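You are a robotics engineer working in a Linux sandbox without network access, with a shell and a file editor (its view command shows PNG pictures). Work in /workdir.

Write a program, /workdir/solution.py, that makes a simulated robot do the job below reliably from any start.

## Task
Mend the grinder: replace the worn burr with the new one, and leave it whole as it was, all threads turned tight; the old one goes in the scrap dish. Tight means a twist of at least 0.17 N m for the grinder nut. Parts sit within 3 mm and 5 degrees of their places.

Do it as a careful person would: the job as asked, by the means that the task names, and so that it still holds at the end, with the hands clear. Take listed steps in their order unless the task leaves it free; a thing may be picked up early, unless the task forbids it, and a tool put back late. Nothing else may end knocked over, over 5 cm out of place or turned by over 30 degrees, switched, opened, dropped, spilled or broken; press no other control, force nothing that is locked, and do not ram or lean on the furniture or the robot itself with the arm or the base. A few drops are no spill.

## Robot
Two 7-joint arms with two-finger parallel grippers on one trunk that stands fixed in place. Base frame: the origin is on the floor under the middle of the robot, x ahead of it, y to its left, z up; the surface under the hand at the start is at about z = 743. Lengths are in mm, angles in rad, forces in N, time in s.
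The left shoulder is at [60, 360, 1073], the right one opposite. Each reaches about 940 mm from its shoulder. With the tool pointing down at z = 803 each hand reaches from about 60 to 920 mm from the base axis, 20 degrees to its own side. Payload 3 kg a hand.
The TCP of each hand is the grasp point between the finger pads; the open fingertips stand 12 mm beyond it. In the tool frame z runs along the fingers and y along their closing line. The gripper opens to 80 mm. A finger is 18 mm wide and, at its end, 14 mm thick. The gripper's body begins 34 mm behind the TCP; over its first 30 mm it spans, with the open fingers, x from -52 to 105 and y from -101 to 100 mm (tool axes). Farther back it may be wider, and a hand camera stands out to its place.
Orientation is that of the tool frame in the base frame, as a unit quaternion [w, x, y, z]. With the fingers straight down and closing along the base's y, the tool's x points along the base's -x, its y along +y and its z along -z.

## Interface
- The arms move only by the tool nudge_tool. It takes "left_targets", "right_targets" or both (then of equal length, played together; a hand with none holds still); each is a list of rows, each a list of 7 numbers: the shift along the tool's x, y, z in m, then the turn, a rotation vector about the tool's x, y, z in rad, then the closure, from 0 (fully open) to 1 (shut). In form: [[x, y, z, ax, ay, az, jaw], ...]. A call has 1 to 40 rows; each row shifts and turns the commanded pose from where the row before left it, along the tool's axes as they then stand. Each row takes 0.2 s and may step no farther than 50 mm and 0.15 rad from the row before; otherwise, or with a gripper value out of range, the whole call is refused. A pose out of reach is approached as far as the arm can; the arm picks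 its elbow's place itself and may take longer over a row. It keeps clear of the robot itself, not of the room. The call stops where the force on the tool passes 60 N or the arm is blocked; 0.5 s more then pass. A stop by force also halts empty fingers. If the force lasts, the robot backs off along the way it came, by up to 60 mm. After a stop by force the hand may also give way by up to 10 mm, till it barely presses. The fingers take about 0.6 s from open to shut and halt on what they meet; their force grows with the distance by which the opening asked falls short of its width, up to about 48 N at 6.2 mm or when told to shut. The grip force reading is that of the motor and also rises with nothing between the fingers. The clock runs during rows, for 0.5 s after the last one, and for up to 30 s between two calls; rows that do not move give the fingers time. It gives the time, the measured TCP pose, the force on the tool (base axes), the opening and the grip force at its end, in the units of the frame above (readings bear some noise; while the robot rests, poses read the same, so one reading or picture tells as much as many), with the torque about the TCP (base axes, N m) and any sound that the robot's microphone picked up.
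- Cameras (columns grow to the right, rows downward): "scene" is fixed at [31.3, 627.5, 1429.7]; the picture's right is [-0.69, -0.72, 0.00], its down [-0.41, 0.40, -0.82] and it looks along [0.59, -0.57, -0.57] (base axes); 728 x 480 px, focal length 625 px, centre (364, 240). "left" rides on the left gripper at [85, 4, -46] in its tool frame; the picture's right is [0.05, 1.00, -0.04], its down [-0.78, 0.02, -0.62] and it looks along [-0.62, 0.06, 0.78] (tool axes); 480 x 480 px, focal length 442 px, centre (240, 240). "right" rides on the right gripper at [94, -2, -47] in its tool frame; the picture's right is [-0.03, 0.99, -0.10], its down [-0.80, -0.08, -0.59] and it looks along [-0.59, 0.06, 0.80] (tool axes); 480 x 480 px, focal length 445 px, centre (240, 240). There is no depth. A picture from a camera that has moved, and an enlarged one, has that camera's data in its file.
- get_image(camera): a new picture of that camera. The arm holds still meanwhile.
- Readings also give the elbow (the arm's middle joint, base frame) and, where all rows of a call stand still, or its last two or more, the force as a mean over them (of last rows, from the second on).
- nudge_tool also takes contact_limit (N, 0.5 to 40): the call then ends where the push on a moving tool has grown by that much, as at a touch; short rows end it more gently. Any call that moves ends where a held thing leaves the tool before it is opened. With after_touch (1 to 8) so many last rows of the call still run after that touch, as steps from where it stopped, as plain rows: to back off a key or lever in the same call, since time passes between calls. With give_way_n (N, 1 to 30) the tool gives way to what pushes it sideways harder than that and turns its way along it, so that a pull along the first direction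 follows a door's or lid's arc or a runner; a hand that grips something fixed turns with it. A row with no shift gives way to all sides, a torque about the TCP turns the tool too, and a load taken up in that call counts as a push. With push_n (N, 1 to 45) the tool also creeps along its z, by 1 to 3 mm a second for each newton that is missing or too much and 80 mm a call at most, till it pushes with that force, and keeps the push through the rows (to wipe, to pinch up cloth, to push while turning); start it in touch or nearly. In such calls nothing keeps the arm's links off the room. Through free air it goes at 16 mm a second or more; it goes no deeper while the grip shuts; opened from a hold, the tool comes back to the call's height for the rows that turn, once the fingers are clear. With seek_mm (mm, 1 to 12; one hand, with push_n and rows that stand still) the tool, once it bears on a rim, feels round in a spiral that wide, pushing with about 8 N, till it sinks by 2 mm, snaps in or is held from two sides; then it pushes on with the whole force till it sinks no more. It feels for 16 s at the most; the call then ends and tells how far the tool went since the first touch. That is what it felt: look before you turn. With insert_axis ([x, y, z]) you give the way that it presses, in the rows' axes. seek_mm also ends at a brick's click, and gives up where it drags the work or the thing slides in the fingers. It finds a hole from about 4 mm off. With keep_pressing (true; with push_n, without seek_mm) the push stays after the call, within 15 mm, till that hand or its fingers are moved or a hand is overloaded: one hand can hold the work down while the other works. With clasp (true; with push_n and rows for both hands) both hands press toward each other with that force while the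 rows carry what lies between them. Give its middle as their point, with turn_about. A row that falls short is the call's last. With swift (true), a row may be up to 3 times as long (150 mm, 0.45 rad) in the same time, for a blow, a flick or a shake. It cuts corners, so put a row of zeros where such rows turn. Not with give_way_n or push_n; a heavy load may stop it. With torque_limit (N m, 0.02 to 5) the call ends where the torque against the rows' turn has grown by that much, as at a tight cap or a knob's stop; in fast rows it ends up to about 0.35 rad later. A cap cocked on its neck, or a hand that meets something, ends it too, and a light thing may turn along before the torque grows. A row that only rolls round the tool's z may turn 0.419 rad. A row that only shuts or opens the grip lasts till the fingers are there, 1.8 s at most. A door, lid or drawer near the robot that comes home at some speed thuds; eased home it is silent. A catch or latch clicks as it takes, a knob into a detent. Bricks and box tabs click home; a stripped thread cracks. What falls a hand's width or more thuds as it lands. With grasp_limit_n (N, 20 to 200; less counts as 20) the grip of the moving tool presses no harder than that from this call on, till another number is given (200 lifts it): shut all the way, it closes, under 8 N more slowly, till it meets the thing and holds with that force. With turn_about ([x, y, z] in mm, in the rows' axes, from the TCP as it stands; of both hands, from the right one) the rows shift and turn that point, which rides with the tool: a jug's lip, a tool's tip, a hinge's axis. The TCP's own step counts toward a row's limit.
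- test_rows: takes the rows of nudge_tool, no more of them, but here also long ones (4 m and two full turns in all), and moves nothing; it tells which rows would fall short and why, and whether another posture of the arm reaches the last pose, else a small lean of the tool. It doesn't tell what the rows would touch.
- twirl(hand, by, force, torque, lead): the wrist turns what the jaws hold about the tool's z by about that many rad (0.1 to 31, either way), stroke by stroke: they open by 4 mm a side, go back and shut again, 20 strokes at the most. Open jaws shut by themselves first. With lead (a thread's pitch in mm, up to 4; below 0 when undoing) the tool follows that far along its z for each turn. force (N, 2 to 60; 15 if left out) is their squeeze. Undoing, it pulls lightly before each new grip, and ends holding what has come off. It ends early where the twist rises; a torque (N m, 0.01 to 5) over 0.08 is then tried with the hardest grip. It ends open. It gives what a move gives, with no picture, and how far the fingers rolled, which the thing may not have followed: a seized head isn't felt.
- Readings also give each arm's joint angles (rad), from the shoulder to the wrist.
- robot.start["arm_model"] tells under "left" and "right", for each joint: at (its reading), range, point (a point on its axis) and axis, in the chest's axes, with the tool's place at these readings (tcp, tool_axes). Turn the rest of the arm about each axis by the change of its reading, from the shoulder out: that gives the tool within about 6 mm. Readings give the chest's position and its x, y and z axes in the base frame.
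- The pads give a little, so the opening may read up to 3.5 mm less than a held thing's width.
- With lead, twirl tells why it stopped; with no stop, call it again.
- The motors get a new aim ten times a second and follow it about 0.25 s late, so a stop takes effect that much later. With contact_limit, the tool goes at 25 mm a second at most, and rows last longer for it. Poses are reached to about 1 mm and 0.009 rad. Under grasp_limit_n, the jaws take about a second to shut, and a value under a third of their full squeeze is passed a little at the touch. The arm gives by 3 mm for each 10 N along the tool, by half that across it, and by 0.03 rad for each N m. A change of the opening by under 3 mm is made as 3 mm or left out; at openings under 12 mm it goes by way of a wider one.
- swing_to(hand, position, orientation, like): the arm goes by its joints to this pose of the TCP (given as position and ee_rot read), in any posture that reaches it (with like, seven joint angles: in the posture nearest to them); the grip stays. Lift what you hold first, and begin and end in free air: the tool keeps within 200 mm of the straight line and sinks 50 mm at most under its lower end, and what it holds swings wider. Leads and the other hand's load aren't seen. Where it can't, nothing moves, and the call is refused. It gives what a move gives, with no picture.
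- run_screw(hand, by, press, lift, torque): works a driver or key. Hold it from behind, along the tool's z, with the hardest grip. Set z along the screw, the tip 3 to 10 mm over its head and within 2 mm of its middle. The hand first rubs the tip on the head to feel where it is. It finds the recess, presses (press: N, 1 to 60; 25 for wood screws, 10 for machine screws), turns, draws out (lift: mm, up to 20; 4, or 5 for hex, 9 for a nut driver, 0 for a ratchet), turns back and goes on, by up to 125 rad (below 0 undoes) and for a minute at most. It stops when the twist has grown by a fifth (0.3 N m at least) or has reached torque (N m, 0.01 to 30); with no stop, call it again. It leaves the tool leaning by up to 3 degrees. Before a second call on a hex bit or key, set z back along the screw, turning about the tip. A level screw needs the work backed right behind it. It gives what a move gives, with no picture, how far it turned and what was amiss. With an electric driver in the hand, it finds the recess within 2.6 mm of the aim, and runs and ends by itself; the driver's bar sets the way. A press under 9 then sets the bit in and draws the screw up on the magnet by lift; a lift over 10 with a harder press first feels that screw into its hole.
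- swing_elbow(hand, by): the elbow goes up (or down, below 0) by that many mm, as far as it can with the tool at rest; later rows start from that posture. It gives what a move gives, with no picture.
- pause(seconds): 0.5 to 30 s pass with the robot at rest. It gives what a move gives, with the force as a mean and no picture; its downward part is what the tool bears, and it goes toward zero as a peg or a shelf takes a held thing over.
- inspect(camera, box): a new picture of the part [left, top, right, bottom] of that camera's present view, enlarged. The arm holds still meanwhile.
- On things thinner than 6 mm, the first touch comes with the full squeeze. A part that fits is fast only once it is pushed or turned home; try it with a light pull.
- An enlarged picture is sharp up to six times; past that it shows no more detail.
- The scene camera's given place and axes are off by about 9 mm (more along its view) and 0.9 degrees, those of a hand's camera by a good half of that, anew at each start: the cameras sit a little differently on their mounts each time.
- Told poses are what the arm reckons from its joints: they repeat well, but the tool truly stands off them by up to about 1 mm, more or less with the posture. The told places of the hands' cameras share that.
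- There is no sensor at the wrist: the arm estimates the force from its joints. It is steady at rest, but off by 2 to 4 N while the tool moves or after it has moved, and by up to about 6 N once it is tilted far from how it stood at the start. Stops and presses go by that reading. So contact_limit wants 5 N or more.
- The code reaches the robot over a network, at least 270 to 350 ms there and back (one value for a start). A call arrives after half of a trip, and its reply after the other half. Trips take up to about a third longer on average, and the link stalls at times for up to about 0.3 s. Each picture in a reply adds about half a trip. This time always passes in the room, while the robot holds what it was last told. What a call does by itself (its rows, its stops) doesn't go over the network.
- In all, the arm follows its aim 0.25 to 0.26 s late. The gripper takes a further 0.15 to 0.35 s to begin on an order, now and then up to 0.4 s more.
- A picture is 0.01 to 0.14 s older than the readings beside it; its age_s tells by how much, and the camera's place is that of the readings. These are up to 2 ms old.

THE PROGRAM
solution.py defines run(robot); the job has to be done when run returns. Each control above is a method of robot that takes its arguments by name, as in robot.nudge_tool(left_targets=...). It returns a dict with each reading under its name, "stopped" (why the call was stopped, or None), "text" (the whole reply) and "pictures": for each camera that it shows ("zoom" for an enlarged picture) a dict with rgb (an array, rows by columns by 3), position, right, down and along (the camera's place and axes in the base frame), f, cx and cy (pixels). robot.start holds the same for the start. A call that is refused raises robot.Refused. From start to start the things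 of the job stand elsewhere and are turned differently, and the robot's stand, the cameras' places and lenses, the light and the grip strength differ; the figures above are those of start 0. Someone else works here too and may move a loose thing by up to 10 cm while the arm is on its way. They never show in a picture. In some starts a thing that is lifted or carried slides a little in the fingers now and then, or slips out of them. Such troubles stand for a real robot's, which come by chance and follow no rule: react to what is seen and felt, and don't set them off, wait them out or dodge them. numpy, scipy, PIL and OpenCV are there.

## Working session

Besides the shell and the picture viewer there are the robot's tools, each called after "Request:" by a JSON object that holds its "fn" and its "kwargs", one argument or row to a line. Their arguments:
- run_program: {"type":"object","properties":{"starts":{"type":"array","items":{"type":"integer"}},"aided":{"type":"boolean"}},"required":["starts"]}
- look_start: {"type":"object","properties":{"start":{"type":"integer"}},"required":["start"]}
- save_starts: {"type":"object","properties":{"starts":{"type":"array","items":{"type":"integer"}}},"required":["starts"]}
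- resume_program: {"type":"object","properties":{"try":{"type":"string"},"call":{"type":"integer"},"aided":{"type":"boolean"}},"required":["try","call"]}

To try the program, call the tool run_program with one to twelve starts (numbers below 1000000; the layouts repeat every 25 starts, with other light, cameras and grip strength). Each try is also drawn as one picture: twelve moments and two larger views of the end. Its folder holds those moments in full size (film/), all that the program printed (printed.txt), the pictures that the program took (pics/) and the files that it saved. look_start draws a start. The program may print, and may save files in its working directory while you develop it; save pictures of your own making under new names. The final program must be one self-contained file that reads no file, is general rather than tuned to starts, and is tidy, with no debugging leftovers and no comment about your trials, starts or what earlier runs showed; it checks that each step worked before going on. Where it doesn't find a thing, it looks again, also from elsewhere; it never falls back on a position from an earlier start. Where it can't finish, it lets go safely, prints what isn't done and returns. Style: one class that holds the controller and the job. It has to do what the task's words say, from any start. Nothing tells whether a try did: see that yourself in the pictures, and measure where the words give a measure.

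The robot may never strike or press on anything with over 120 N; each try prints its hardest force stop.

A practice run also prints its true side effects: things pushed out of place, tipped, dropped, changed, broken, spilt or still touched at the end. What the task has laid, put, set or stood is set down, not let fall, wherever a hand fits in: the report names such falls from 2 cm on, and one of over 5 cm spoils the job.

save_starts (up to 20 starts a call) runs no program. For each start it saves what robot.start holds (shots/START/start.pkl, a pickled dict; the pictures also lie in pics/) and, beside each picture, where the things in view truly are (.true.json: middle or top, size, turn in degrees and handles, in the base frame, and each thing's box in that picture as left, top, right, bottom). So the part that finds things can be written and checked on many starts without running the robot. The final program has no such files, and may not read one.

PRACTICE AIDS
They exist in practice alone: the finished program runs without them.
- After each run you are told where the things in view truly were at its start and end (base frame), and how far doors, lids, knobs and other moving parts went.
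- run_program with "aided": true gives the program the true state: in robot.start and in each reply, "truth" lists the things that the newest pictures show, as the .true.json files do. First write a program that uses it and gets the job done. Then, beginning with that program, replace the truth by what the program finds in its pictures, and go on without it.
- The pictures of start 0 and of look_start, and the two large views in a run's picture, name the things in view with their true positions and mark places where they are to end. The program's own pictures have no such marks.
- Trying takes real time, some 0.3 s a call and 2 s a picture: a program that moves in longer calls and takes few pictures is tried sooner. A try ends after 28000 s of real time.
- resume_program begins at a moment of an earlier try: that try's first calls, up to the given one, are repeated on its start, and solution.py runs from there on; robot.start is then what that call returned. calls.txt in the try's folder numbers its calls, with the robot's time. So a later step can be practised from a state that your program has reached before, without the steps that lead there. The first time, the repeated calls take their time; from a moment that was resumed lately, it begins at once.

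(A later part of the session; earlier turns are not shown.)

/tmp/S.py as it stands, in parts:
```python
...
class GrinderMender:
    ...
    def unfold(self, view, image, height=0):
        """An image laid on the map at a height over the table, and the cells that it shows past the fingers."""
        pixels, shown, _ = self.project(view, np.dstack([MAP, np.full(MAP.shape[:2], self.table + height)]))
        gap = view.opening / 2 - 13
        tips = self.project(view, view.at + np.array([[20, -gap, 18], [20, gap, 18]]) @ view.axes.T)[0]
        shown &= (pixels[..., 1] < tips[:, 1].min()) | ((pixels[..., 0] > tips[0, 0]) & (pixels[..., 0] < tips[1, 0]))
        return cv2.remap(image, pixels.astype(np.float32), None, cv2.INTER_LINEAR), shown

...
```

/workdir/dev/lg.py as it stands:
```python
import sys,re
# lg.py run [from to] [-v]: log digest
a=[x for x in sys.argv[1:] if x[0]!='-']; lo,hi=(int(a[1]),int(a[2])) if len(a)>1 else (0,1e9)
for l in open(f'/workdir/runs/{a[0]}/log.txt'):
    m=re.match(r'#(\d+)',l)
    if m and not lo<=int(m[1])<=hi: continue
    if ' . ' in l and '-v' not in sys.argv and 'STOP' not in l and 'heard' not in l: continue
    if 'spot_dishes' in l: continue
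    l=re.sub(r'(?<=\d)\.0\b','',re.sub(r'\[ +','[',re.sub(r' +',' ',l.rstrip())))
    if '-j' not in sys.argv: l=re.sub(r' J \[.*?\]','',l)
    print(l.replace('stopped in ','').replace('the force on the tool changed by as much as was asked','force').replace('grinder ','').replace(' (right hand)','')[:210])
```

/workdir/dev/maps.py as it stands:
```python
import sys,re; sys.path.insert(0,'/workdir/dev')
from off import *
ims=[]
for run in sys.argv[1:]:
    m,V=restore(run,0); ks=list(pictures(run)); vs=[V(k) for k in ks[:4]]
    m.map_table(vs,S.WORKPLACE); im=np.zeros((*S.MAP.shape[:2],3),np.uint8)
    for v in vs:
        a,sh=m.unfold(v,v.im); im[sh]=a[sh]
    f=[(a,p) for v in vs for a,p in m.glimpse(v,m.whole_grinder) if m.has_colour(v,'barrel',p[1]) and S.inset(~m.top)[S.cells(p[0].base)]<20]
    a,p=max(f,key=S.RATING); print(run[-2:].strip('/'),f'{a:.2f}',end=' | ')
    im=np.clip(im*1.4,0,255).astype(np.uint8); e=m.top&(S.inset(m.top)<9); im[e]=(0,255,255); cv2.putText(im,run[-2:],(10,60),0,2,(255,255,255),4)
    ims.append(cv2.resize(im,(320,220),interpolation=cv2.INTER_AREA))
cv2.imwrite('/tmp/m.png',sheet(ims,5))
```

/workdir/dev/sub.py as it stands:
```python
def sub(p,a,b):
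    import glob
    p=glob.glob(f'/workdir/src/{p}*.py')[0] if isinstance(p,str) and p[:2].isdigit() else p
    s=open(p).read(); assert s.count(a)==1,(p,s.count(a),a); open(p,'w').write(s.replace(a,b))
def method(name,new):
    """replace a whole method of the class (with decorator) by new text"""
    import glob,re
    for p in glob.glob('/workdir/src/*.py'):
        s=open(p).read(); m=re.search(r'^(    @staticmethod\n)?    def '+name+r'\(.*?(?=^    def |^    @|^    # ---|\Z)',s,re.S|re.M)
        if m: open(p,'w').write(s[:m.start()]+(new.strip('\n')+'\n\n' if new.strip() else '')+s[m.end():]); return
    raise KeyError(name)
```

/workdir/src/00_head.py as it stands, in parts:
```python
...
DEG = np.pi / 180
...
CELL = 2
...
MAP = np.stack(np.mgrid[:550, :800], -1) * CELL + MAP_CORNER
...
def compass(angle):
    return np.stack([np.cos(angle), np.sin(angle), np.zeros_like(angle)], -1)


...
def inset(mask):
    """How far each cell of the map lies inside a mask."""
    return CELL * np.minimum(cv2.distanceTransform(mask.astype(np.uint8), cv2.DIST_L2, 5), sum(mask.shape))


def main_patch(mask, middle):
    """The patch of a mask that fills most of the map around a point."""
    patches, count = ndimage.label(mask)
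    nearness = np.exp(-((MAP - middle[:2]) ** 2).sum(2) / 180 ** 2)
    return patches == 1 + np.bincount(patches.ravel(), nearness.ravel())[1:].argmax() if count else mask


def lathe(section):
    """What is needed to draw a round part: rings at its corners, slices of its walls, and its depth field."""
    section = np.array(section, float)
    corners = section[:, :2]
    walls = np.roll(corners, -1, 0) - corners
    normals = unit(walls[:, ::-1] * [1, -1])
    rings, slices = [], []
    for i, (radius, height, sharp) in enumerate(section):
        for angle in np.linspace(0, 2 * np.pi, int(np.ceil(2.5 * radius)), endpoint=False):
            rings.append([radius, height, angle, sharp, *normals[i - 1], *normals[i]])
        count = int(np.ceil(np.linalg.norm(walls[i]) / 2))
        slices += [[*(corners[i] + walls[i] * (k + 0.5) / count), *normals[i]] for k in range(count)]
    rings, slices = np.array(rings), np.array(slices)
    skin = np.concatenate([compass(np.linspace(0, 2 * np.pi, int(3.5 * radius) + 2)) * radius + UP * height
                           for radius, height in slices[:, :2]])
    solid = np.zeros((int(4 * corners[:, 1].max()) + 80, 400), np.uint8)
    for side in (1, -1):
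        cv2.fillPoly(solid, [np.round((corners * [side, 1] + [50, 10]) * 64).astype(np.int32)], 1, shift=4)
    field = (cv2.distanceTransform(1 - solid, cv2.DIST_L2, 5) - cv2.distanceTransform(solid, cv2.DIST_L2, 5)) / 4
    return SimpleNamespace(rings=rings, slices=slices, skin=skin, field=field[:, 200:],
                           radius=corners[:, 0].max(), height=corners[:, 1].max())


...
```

```bash
cd /workdir && cat > /tmp/e.py <<'EOF'
import sys; sys.path.insert(0,'/workdir/dev')
from sub import *
method('map_table','''
    def bare_table(self, views, middle):
        """The stretch without edges around a point, and the edges that border it."""
        seen, rough = np.zeros((2, *MAP.shape[:2]), bool)
        for view in views:
            gaps, shown = self.unfold(view, view.gaps.min(0))
            seen |= shown
            rough |= shown & (gaps < 3)
        patches = ndimage.label(rough)[0]
        rough &= np.bincount(patches.ravel())[patches] * CELL ** 2 > 400
        bare = inset(~main_patch(inset(seen & ~rough) > 12, middle)) < 15
        return bare, rough & (inset(~bare) < 4)

    def map_table(self, views, middle):
        """The table is the rectangle round the bare stretch; the leaflets lean on the wall at its far side."""
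        bare, border = self.bare_table(views, middle)
        ahead, leftward = (compass((np.arange(-55, 55.1, 0.5) + turn) * DEG)[:, :2] for turn in (0, 90))
        far, near, left = (np.array([bounding_line(MAP[bare][::20] @ way, MAP[border] @ way) for way in ways]).T
                           for ways in (ahead, -ahead, leftward))
        best = np.argmax(far[0] + 2 * near[0] + left[0])
        beyond, past_leaflet = (MAP @ ahead[way] - far[1, way] for way in (best, far[0].argmax()))
        sideways = MAP @ leftward[best]
        self.top = ((beyond < 5) & (beyond > np.percentile(beyond[bare], 0.5) - 6)
                    & (sideways < sideways[bare].max() + 4) & (sideways > sideways[bare].min() - 100))
        self.ground = np.clip(1.5 * np.maximum(beyond, past_leaflet * ~bare), 0, 290).astype(np.float32)
        self.table_tint = np.median(np.concatenate(
            [tint[shown & bare] for tint, shown in (self.unfold(view, view.tint) for view in views)]), 0)
''')
sub('40',"""        far, near, left = (np.array([bounding_line(MAP[bare][::20] @ way, MAP[border] @ way) for way in ways]).T
""","""        within, around = MAP[bare][::20], MAP[border]
        far, near, left = (np.array([bounding_line(within @ way, around @ way) for way in ways]).T
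""")
sub('00',"""def lathe(section):""",'''def bounding_line(within, around):
    """From how far along some direction the cells within and around a patch lie: the length and the place of
    the longest straight border across that direction which has nearly all of the patch before it."""
    lengths, places = np.histogram(around, np.percentile(within, 94) + np.arange(0, 240, 6))
    return lengths.max(), places[lengths.argmax()] + 3


def lathe(section):''')
EOF
python /tmp/e.py; python dev/maps.py data/r029/* data/r026/* data/r023/13; echo; cat dev/slides.py; python dev/slides.py 2>&1 | tail -40
```

```text
0 0.60 | 1 0.60 | 10 0.51 | 11 0.59 | 14 0.56 | 2 0.55 | 21 0.47 | 4 0.55 | 5 0.51 | 6 0.41 | 7 0.51 | 8 0.64 | 12 0.57 | 15 0.63 | 16 0.39 | 18 0.69 | 19 0.63 | 20 0.56 | 21 0.47 | 22 0.58 | 23 0.55 | 24 0.48 | 3 0.46 | 9 0.46 | 13 0.52 | 
import sys,re; sys.path.insert(0,'/workdir/dev')
from off import S,np
for run in sys.argv[1:]:
    L=open(f'/workdir/runs/{run}/log.txt').read().split('\n'); table=float(re.search(r'table (\S+)',[l for l in L if ' END ' in l][0])[1])
    T={}; ref={}; out=[]; n=0
    for l in L:
        m=re.search(r'TRUE (.*?) \[(.*?)\] tilt (\S+)',l)
        if m: T[m[1]]=(np.array(eval(m[2])),float(m[3]))
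        elif ' . ' in l and l.split()[4]=='r':
            g=re.findall(r'\[(.*?)\]',l); p=np.array(g[0].split(),float)+[0,0,table]; h,d=np.array(g[1].split(),float)*S.DEG
            if 'grip>grip' in l: ref={}
            for k,(c,t) in T.items():
                o=(c-p)@S.tool_axes(h,d)
                if 'lift_off' in l or 'travel' in l or 'creep' in l:
                    if k not in ref and np.linalg.norm(o)<45: ref[k]=o; n+=1; (abs(o[0])>2.5 and d>1.5) and out.append(f"{l.split()[0]} {k[-6:]} first {o.round()}")
                    elif k in ref and np.linalg.norm(o-ref[k])>2.6: out.append(f"{l.split()[0]} {l.split()[3][:8]} {k[-6:]} {(o-ref[k]).round().astype(int)} t{t:.0f}"); ref[k]=o
            T={}
    print(run[9:],n,*out[:6],sep=' | ')
```

View /tmp/m.png

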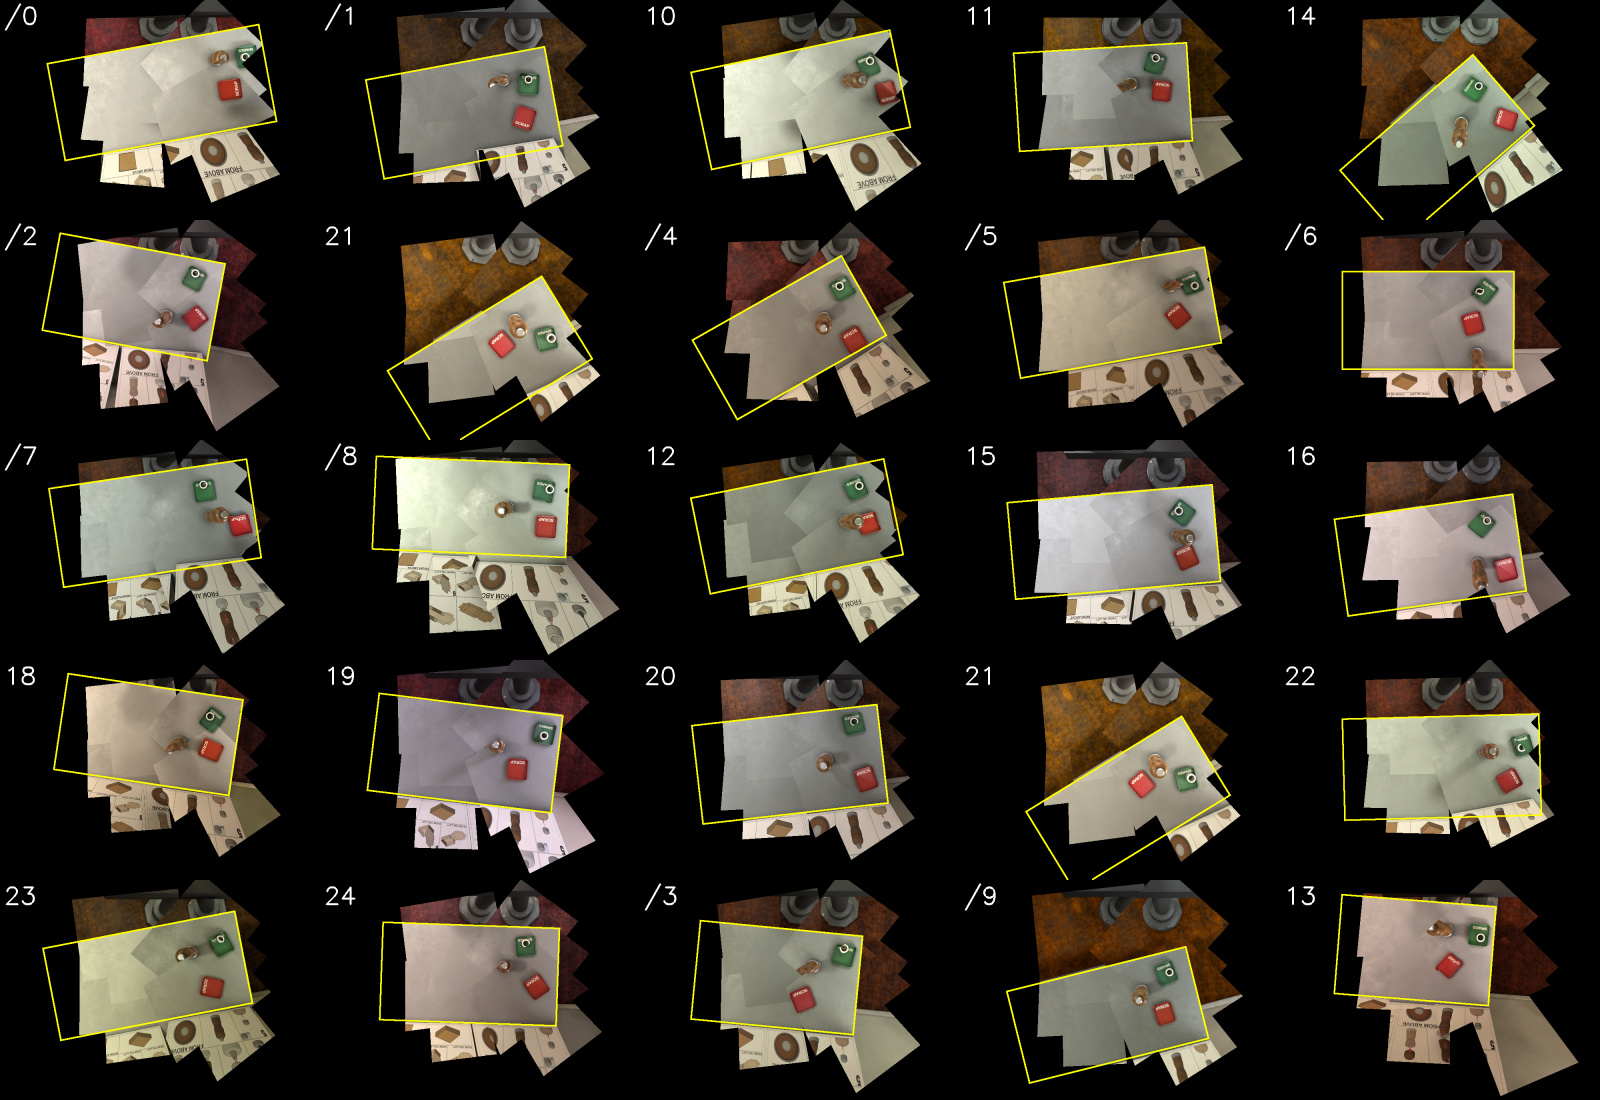

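```bash
cd /workdir && for s in 0 1 2 4 5 6 8 10 11 21; do echo "== $s"; grep -E '!!|DROP' runs/029_start$s/log.txt | awk '{k=$1} k!=p{print} {p=k}' | cut -c1-130; done; for r in 025 026; do grep -h slipped runs/${r}_*/printed.txt | sort | uniq -c; done
```

```text
== 0
#92 231s DROP nut
#94 236s   !! set_down LookupError('the nut slipped out of the fingers')
#197 418s   !! pick barrel LookupError('the barrel is not where it was')
== 1
#108 246s DROP head
#110 252s   !! set_down LookupError('the head slipped out of the fingers')
#184 381s   !! slide_on LookupError('the right arm fell short')
#205 423s   !! slide_on LookupError('the right arm fell short')
== 2
#129 322s DROP barrel
#131 329s   !! set_down LookupError('the barrel slipped out of the fingers')
== 4
#147 344s DROP worn burr
#149 349s   !! set_down LookupError('the worn burr slipped out of the fingers')
== 5
#169 361s DROP new burr
#171 365s   !! slide_on LookupError('the new burr slipped out of the fingers')
== 6
== 8
#89 223s   !! set_down LookupError('the nut slipped out of the fingers')
#216 458s DROP head
#218 463s   !! slide_on LookupError('the head slipped out of the fingers')
== 10
#236 495s DROP nut
#238 500s   !! screw_on LookupError('the nut slipped out of the fingers')
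== 11
== 21
#153 308s   !! set_down LookupError('there is no room to set the worn burr down')
      1 Trying again: the nut slipped out of the fingers.
```

```bash
cd /workdir && python dev/lg.py 029_start1 178 188 -v -j | cut -c1-210; grep -E "^#(184|205) .* \. " runs/029_start1/log.txt | cut -c150-420; python dev/lg.py 029_start1 222 232 -v -j | grep " \. " | cut -c1-210; echo; python dev/lg.py 029_start8 86 100 | cut -c1-160; echo;  python dev/lg.py 029_start7 100 116 | cut -c1-160; grep -l slipped runs/026_*/printed.txt
```

```text
#179 366s TRUE burr [500, -82, 932] tilt 0 yaw 177
#179 366s . go>dropping r 13 [500.9 -81.9 203.9] [192 38] e [-0.3 -0.3 -0.2] F [-0.3 3.8 -0.9] Tz 0.74 op 34.9 J [0.5 0.6 -0.1 1.5 0.2 1.9 0.2]
#180 370s TRUE burr [499, -82, 879] tilt 0 yaw 177
#180 370s . creep>dropping r 14 [500.5 -82 150.9] [192 38] e [-0.7 -0.4 -0.2] F [-0.9 2.8 -0.9] Tz 0.79 op 34.9 J [0.5 0.7 -0.1 1.5 0.2 1.8 0.2]
#181 375s TRUE burr [503, -81, 812] tilt 16 yaw 177
#181 375s . creep>dropping r 19 [507.3 -80.1 83.1] [192 22] e [-0.4 0.1 0.2] F [0.9 3.3 -0.7] Tz 0.93 op 34.9 J [0.5 1.1 -0 1.1 0.3 2.1 0.2]
#182 378s TRUE burr [503, -81, 776] tilt 16 yaw 177
#182 378s . creep>dropping r 10 [507.6 -80 47.7] [192 22] e [0 0 0] F [-0.3 3.6 1.8] Tz 0.97 op 34.9 J [0.5 1.2 -0 1.1 0.3 2.1 0.2] STOP row 10: force; the
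#183 379s TRUE burr [500, -80, 772] tilt 0 yaw 176
#183 379s . grip>dropping r 1 [507.6 -80 47.7] [192 22] e [0 0 0] F [-0.5 3.6 1.6] Tz 0.97 op 49 J [0.5 1.2 -0 1.1 0.3 2.1 0.2]
#184 381s . go>dropping r 6 [544.1 -73.2 63.5] [192 22] e [0 0 0] F [-1.3 3 0.5] Tz 0.92 op 49 J [0.4 1.5 0 0.4 0.3 2.4 0.3] right hand out of reach, approached as far as the arm can: row 4 (row 4: the arm is s
#184 381s !! slide_on LookupError('the right arm fell short')
#184 381s !! put_on new burr LookupError('the right arm fell short')
#185 382s . grip>dropping r 1 [544.1 -73.2 63.6] [192 22] e [0 0 0.1] F [-0.5 3.4 1.2] Tz 0.92 op 60.8 J [0.4 1.5 0 0.4 0.3 2.4 0.3]
#186 383s . creep>dropping r 12 [544.1 -73.2 63.6] [193 22] e [0 0 0] F [-0.8 3.3 0.9] Tz 0.92 op 60.8 J [0.4 1.5 0 0.4 0.3 2.4 0.3] right hand out of reach, approached as far as the arm can: row 1 (row 1: the 
#186 383s recover ->
#186 383s == put_on new burr
#187 383s spot True 0.84 foot [500.9 -81.4 819.1] tilt 0 err [-0.1 -0.4 0.1] truetilt 0 | new burr [500.4 -80.9 773] tilt 0 err [0.4 -0.9 1] truetilt 0
#187 383s find new burr -> new burr [500.4 -80.9 773] tilt 0 err [0.4 -0.9 1] truetilt 0
#187 383s put_on new burr -> True
#187 383s == put_on barrel
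#188 383s spot True 0.84 foot [500.9 -81.4 819.1] tilt 0 err [-0.1 -0.4 0.1] truetilt 0 | new burr [500.4 -80.8 773] tilt 0 err [0.4 -0.8 1] truetilt 0
#188 383s find_stack ->
ight hand out of reach, approached as far as the arm can: row 4 (row 4: the arm is stretched; short by 10.0 mm and 0.0 rad)
ight hand out of reach, approached as far as the arm can: row 2 (row 2: the arm is stretched; short by 12.0 mm and 0.0 rad)
#223 447s . go>dropping r 12 [502 -80.2 201.8] [212 90] e [-0.1 0.4 -0.6] F [-1.8 0.3 -0.5] Tz -0.04 op 54.1 J [0.4 0.1 0.2 2.3 -0 0.7 0]
#225 452s . creep>dropping r 14 [502 -81.2 149] [212 90] e [-0 -0.1 -0.3] F [1 1.6 0.1] Tz -0.09 op 54.1 J [0.4 0.2 0.2 2.3 -0.1 0.6 0]
#226 454s . creep>dropping r 7 [502.5 -80.9 124.9] [212 90] e [0.5 0.2 1.8] F [-1.9 0.2 3.7] Tz -0.22 op 54.1 J [0.4 0.3 0.2 2.3 -0.1 0.6 0.1]
#227 456s . grip>dropping r 1 [502.4 -80.9 124.9] [212 90] e [0.4 0.2 1.8] F [-1.5 0.9 0.6] Tz -0.2 op 66.9 J [0.4 0.3 0.2 2.3 -0.1 0.6 0.1]
#228 458s . go>dropping r 6 [501.8 -81.4 198.1] [212 90] e [-0.2 -0.3 -0] F [0.9 1.5 -0.3] Tz 0.03 op 66.9 J [0.4 0.1 0.2 2.3 -0 0.7 0]
#232 462s . go>dropping r 6 [627.1 -242.3 169.2] [212 85] e [-0.3 0.4 -0.4] F [0.9 1.2 0] Tz -0.03 op 66.9 J [0.2 0.3 0 2 -0.1 0.9 -0.3]

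#86 216s TRUE nut [436, -61, 917] tilt 0 yaw 80
#86 216s unscrew ->
#87 218s TRUE nut [437, -60, 941] tilt 0 yaw 80
#89 223s TRUE nut [516, -179, 756] tilt 178 yaw -131
#89 223s . go>dropping r 14 [501.5 -231.9 77.9] [220 90] e [0 0 0] F [-0.3 -0.6 0.4] Tz 0.03 op 0 STOP row 12: the held thing left the tool; the commanded pose 
#89 223s !! set_down LookupError('the nut slipped out of the fingers')
#89 223s !! lay_aside nut LookupError('the nut slipped out of the fingers')
#92 229s TRUE barrel [435, -60, 815] tilt 0 yaw -120
#96 237s recover ->
#96 237s == lay_aside nut
#99 240s spot True 0.74 foot [434.9 -60.7 826.3] tilt 0 err [-0.1 0.3 -0.7] truetilt 0 | worn burr [434.9 -60.7 777] tilt 0
#99 240s find_stack ->

#102 234s spot True 0.8 foot [477.9 57.1 824.8] tilt 0 err [-0.1 0.1 0.8] truetilt 0 | worn burr [477.9 57.1 777.6] tilt 0
#105 242s pick head -> True
#106 244s TRUE head [478, 57, 949] tilt 0 yaw -113
#108 249s TRUE head [459, -192, 773] tilt 0 yaw -129
#109 250s TRUE head [461, -191, 769] tilt 0 yaw -129
#109 250s . creep>dropping r 8 [460.2 -190.2 52.7] [213 90] e [0 0 0] F [0.3 -1.6 1.6] Tz -0.2 op 0 STOP row 1: the held thing left the tool; the commanded pose
#109 250s !! set_down LookupError('the head slipped out of the fingers')
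#109 250s !! lay_aside head LookupError('the head slipped out of the fingers')
#111 255s recover ->
#111 255s == lay_aside head
#114 258s spot True 0.71 foot [478 57.1 824.8] tilt 0 err [-0 0.1 0.8] truetilt 0 | worn burr [478 57.1 777.6] tilt 0
#114 258s find_stack ->
runs/026_start18/printed.txt
```

```bash
cd /workdir && grep -h "TRUE.*dish" runs/029_start*/log.txt runs/026_start*/log.txt | head -20; n=$(grep -m1 "TRUE.*dish" runs/029_start4/log.txt | cut -d' ' -f1 | tr -d '#'); python dev/lg.py 029_start4 $((n-3)) $((n+3)) -v | cut -c1-170; echo; grep "TRUE.*foot" runs/029_start*/log.txt | cut -c10- | head -30
```

```text
#148 347s     TRUE scrap dish [699.0, 70.0, 755.0] tilt 0 yaw -53.0
#182 370s     TRUE scrap dish [746.0, 132.0, 743.0] tilt 0 yaw -77.0
#145 340s . grip>dropping r 1 [584.5 -85.9 36.3] [58 22] e [-0.2 0.3 0.4] F [-2.7 -3.4 3.5] Tz -0.18 op 37.4
#145 340s pick worn burr -> True
#146 344s TRUE worn burr [584, -86, 944] tilt 1 yaw -28
#146 344s . go>dropping r 14 [583.8 -86.4 200.7] [58 22] e [-0.9 -0.3 -0.6] F [-2.7 -2.6 1] Tz -0.24 op 37.4
#147 344s DROP worn burr
#148 347s TRUE worn burr [639, -64, 759] tilt 180 yaw -19
#148 347s TRUE scrap dish [699, 70, 755] tilt 0 yaw -53
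#149 349s . go>dropping r 1 [676.9 50.6 152.4] [100 31] e [-0.4 0.9 0.6] F [-2.6 -0.6 1.6] Tz -0.5 op 0
#149 349s !! set_down LookupError('the worn burr slipped out of the fingers')
#149 349s !! scrap worn burr LookupError('the worn burr slipped out of the fingers')
#150 351s . grip>dropping r 1 [676.9 50.6 152.4] [100 31] e [-0.4 0.9 0.6] F [-2.6 -0.7 1.6] Tz -0.51 op 40
#151 354s . creep>dropping r 12 [683.7 11.9 176] [100 31] e [-0.5 0 0.8] F [-4.2 1.8 0] Tz -0.63 op 40
#151 354s recover ->
#151 354s == scrap worn burr

start10/log.txt:#193 421s     TRUE grinder foot [504.0, 32.0, 825.0] tilt 0 yaw -82.0
start21/log.txt:#204 410s     TRUE grinder foot [599.0, -30.0, 829.0] tilt 0 yaw -96.0
start7/log.txt:#200 416s     TRUE grinder foot [471.0, 67.0, 828.0] tilt 9 yaw -114.0
start7/log.txt:#201 421s     TRUE grinder foot [468.0, 71.0, 829.0] tilt 13 yaw -114.0
start7/log.txt:#204 425s     TRUE grinder foot [468.0, 73.0, 829.0] tilt 14 yaw -114.0
start7/log.txt:#215 439s     TRUE grinder foot [472.0, 70.0, 829.0] tilt 10 yaw -112.0
start7/log.txt:#216 441s     TRUE grinder foot [479.0, 57.0, 824.0] tilt 0 yaw -111.0
```

```bash
cd /workdir && python dev/lg.py 029_start10 186 198 -v | cut -c1-170; grep -l "TRUE scrap dish .746" runs/026*/log.txt;  python dev/lg.py 029_start21 200 207 -v | cut -c1-170; grep "spot True.*foot" runs/029_start10/log.txt | cut -c1-70 | awk '{print $1,$7,$8}' | tr '\n' ' '
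```

```text
#186 400s . creep>dropping r 14 [553.9 -373 53.2] [58 10] e [-0.1 0.2 -0.5] F [0.5 -1.6 5.2] Tz 0.48 op 70.7
#187 402s . grip>dropping r 1 [553.7 -373.1 53.5] [58 10] e [-0.3 0.1 -0.2] F [1.6 -2.7 6.4] Tz 0.5 op 50.7
#187 402s pick barrel -> True
#189 407s TRUE barrel [500, 30, 979] tilt 0 yaw -68
#189 407s . go>dropping r 19 [500.6 30 239.1] [101 10] e [-1.5 -0.5 0.7] F [0.8 -2.4 7] Tz 0.28 op 50.7
#190 411s TRUE barrel [503, 30, 925] tilt 0 yaw -68
#190 411s . creep>dropping r 15 [502.8 29.8 185.6] [101 10] e [0.6 -0.5 0.2] F [0 -2.5 6.7] Tz 0.34 op 50.7
#191 416s TRUE barrel [503, 31, 854] tilt 0 yaw -68
#191 416s . creep>dropping r 19 [503.2 30.4 114.1] [101 10] e [1.1 -0.1 0.1] F [0.8 -0.6 4.5] Tz 0.32 op 50.7
#192 419s TRUE barrel [503, 31, 813] tilt 0 yaw -68
#192 419s . creep>dropping r 12 [503.4 30.7 73.8] [101 10] e [0 0 0] F [-0.4 -2.5 6.7] Tz 0.29 op 50.7 STOP row 12: force; the
#193 421s TRUE foot [504, 32, 825] tilt 0 yaw -82
#193 421s TRUE burr [505, 32, 776] tilt 0 yaw 150
#193 421s TRUE barrel [505, 32, 813] tilt 0 yaw -70
#193 421s . grip>dropping r 1 [503.5 30.6 73.8] [101 10] e [0.1 -0.1 0] F [0.4 -2.6 6.5] Tz 0.29 op 70.7
#194 423s . go>dropping r 6 [517.8 -42.7 87.2] [101 10] e [-0.3 -1 0.4] F [-0.1 -1.8 6.9] Tz 0.18 op 70.7
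#194 423s slide_on ->
#194 423s put_on barrel -> False
#194 423s == put_on barrel
#195 423s spot True 0.62 foot [505.7 33.5 824.6] tilt 0 err [1.7 1.5 -0.4] truetilt 0 | barrel [505.7 32.7 813.2] tilt 0 err [0.7 0.7 0.2] truetilt 0
#195 423s find barrel -> barrel [505.7 32.7 813.2] tilt 0 err [0.7 0.7 0.2] truetilt 0
#195 423s put_on barrel -> True
#195 423s == put_on head
#196 423s spot True 0.62 foot [505.4 32 824.6] tilt 0 err [1.4 0 -0.4] truetilt 0 | barrel [505.8 31.7 813.4] tilt 0 err [0.8 -0.3 0.4] truetilt 0
#196 423s find_stack ->
#198 428s . go>dropping r 12 [546.9 -144.5 183.4] [118 85] e [1.1 0.8 0.1] F [0.8 -1.7 0.7] Tz -0.01 op 70.7
runs/026_start16/log.txt
#201 398s TRUE burr [598, -30, 948] tilt 0 yaw -120
#201 398s . go>dropping r 12 [598.1 -31 218.5] [91 50] e [-0.5 0.3 -0.1] F [0.6 0.7 -2.2] Tz 0.21 op 39.8
#202 401s TRUE burr [598, -30, 895] tilt 0 yaw -120
#202 401s . creep>dropping r 14 [598.5 -31.5 165.2] [91 50] e [-0.1 -0.2 -0.4] F [-0.5 1 -1.2] Tz 0 op 39.8
#203 407s TRUE burr [598, -34, 814] tilt 28 yaw -124
#203 407s . creep>dropping r 23 [598.8 -42.5 82.2] [91 22] e [-0.1 -0.2 -0.3] F [-0.3 -1.5 -2.8] Tz -0.09 op 39.8
#204 410s TRUE foot [599, -30, 829] tilt 0 yaw -96
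#204 410s TRUE burr [599, -35, 784] tilt 26 yaw -123
#204 410s . creep>dropping r 9 [599.1 -42.8 52.1] [91 22] e [0 0 0] F [1.7 -3.5 -2] Tz 0.1 op 39.8 STOP row 9: force; the
#205 411s TRUE burr [600, -29, 777] tilt 0 yaw -124
#205 411s . grip>dropping r 1 [599.2 -42.9 52.2] [91 22] e [0.1 -0.1 0.1] F [1.7 -3.5 -1.6] Tz 0.1 op 52.6
#206 413s . go>dropping r 6 [600.4 -112.5 80.6] [91 22] e [-0.4 -0.2 0.4] F [-0.4 -1.3 -2.3] Tz -0.1 op 52.6
#206 413s slide_on ->
#206 413s put_on new burr -> False
#206 413s == put_on new burr
#207 413s spot True 0.92 foot [599.3 -31 828.9] tilt 0 err [0.3 -1 -0.1] truetilt 0 | new burr [599.9 -31 778] tilt 0 err [-0.1 -2 1] truetilt 0
#207 413s find new burr -> new burr [599.9 -31 778] tilt 0 err [-0.1 -2 1] truetilt 0
#207 413s put_on new burr -> True
#207 413s == put_on barrel
#46 [501.0 31.6 #49 [501.1 30.7 #52 [501.2 30.7 #59 [501.9 31.5 #102 [501.9 30.4 #105 [501.9 30.7 #118 [501.8 30.7 #121 [501.9 30.5 #137 [501.8 30.7 #140 [502.0 30.9 #158 [501.9 30.3 #176 [502.0 30.6 #177 [502.1 30.5 #195 [505.7 33.5 #196 [505.4 32.0 #209 [504.4 31.4 #214 [504.3 31.7 #215 [504.2 31.7 #221 [504.3 31.2 #224 [504.3 30.9 #248 [505.2 30.7 #260 [505.5 30.5 #263 [505.4 31.1 #277 [506.1 30.6 #359 [507.7 28.3 
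```

View /workdir/runs/029_start10/film.png

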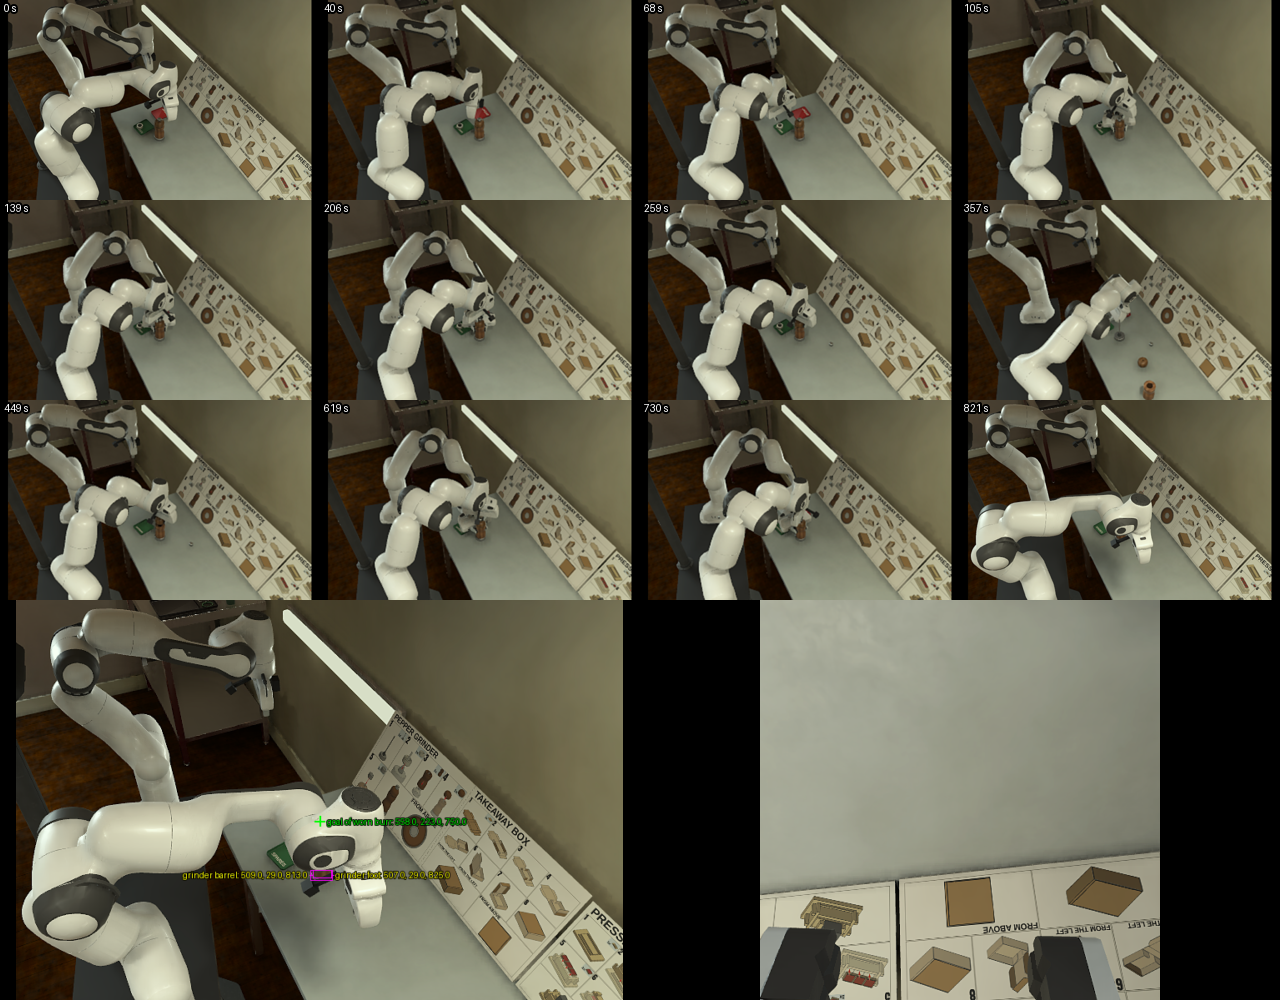

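```bash
cd /workdir && python dev/slides.py $(ls runs | grep -E '^02[69]_' | grep -v 029_start14) 2>&1 | cut -c1-230
```

```text
12 | 21
15 | 20
16 | 20
18 | 19 | #1619 travel>g er nut [-18  82  40] t176
19 | 13
20 | 20
21 | 4
22 | 15
23 | 21
24 | 20
3 | 15
9 | 9
0 | 5 | #247 creep>dr r head [-1  0  3] t0
1 | 5 | #201 creep>dr barrel [ 2  2 -1] t0
10 | 5
11 | 5
2 | 5
21 | 6 | #177 creep>dr n burr [6 0 1] t0
4 | 5 | #176 n burr first [-3. -1.  7.]
5 | 5
6 | 5
7 | 5 | #199 creep>dr barrel [-25   3   4] t4 | #200 creep>dr burr [-127   -2   25] t9 | #200 creep>dr barrel [ 0  0 -6] t11 | #201 creep>dr burr [54 -2 -5] t13 | #206 creep>dr barrel [ 0 -1 -3] t14
8 | 5 | #279 creep>dr er nut [-10   0   1] t11 | #308 creep>dr er nut [6 0 0] t0
```

```bash
cd /workdir && python dev/lg.py 029_start8 252 318 | grep -v "spot True" | cut -c1-150
```

```text
#258 528s pick nut -> True
#260 535s TRUE nut [521, -310, 790] tilt 98 yaw 160
#261 538s TRUE nut [521, -310, 762] tilt 98 yaw 160
#262 539s TRUE nut [517, -316, 760] tilt 90 yaw -154
#263 541s TRUE nut [514, -319, 759] tilt 89 yaw -150
#263 541s set_down ->
#263 541s put_on nut -> False
#263 541s == put_on nut
#266 545s find_stack ->
#269 550s find nut -> nut [513.9 -319 758.5] tilt 90 err [-0.1 -0 -0.5] truetilt 89
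#276 560s pick nut -> True
#278 565s TRUE nut [520, -310, 787] tilt 11 yaw -159
#279 568s TRUE nut [520, -310, 760] tilt 11 yaw -159
#279 568s . creep>dropping r 8 [519.1 -313.1 20.9] [76 32] e [0 0 0] F [0.3 -0.6 0.7] Tz 0.07 op 22.4 STOP row 8: force; the
#280 569s TRUE nut [519, -311, 756] tilt 0 yaw -161
#281 571s set_down ->
#281 571s put_on nut -> False
#281 571s == put_on nut
#284 575s find_stack ->
#287 579s find nut -> nut [518.9 -311.8 754.5] tilt 0 err [-0.1 -0.8 -1.5] truetilt 0
#297 601s steady ->
#304 612s pick nut -> True
#306 618s TRUE nut [436, -63, 943] tilt 0 yaw -42
#308 620s TRUE nut [435, -63, 927] tilt 0 yaw -41
#309 622s TRUE nut [436, -62, 911] tilt 0 yaw -44
#313 632s twist False left 25.1 155 -119
#315 637s twist False left 24.9 76 -119
#317 643s twist False left 24.1 -4 -119
```

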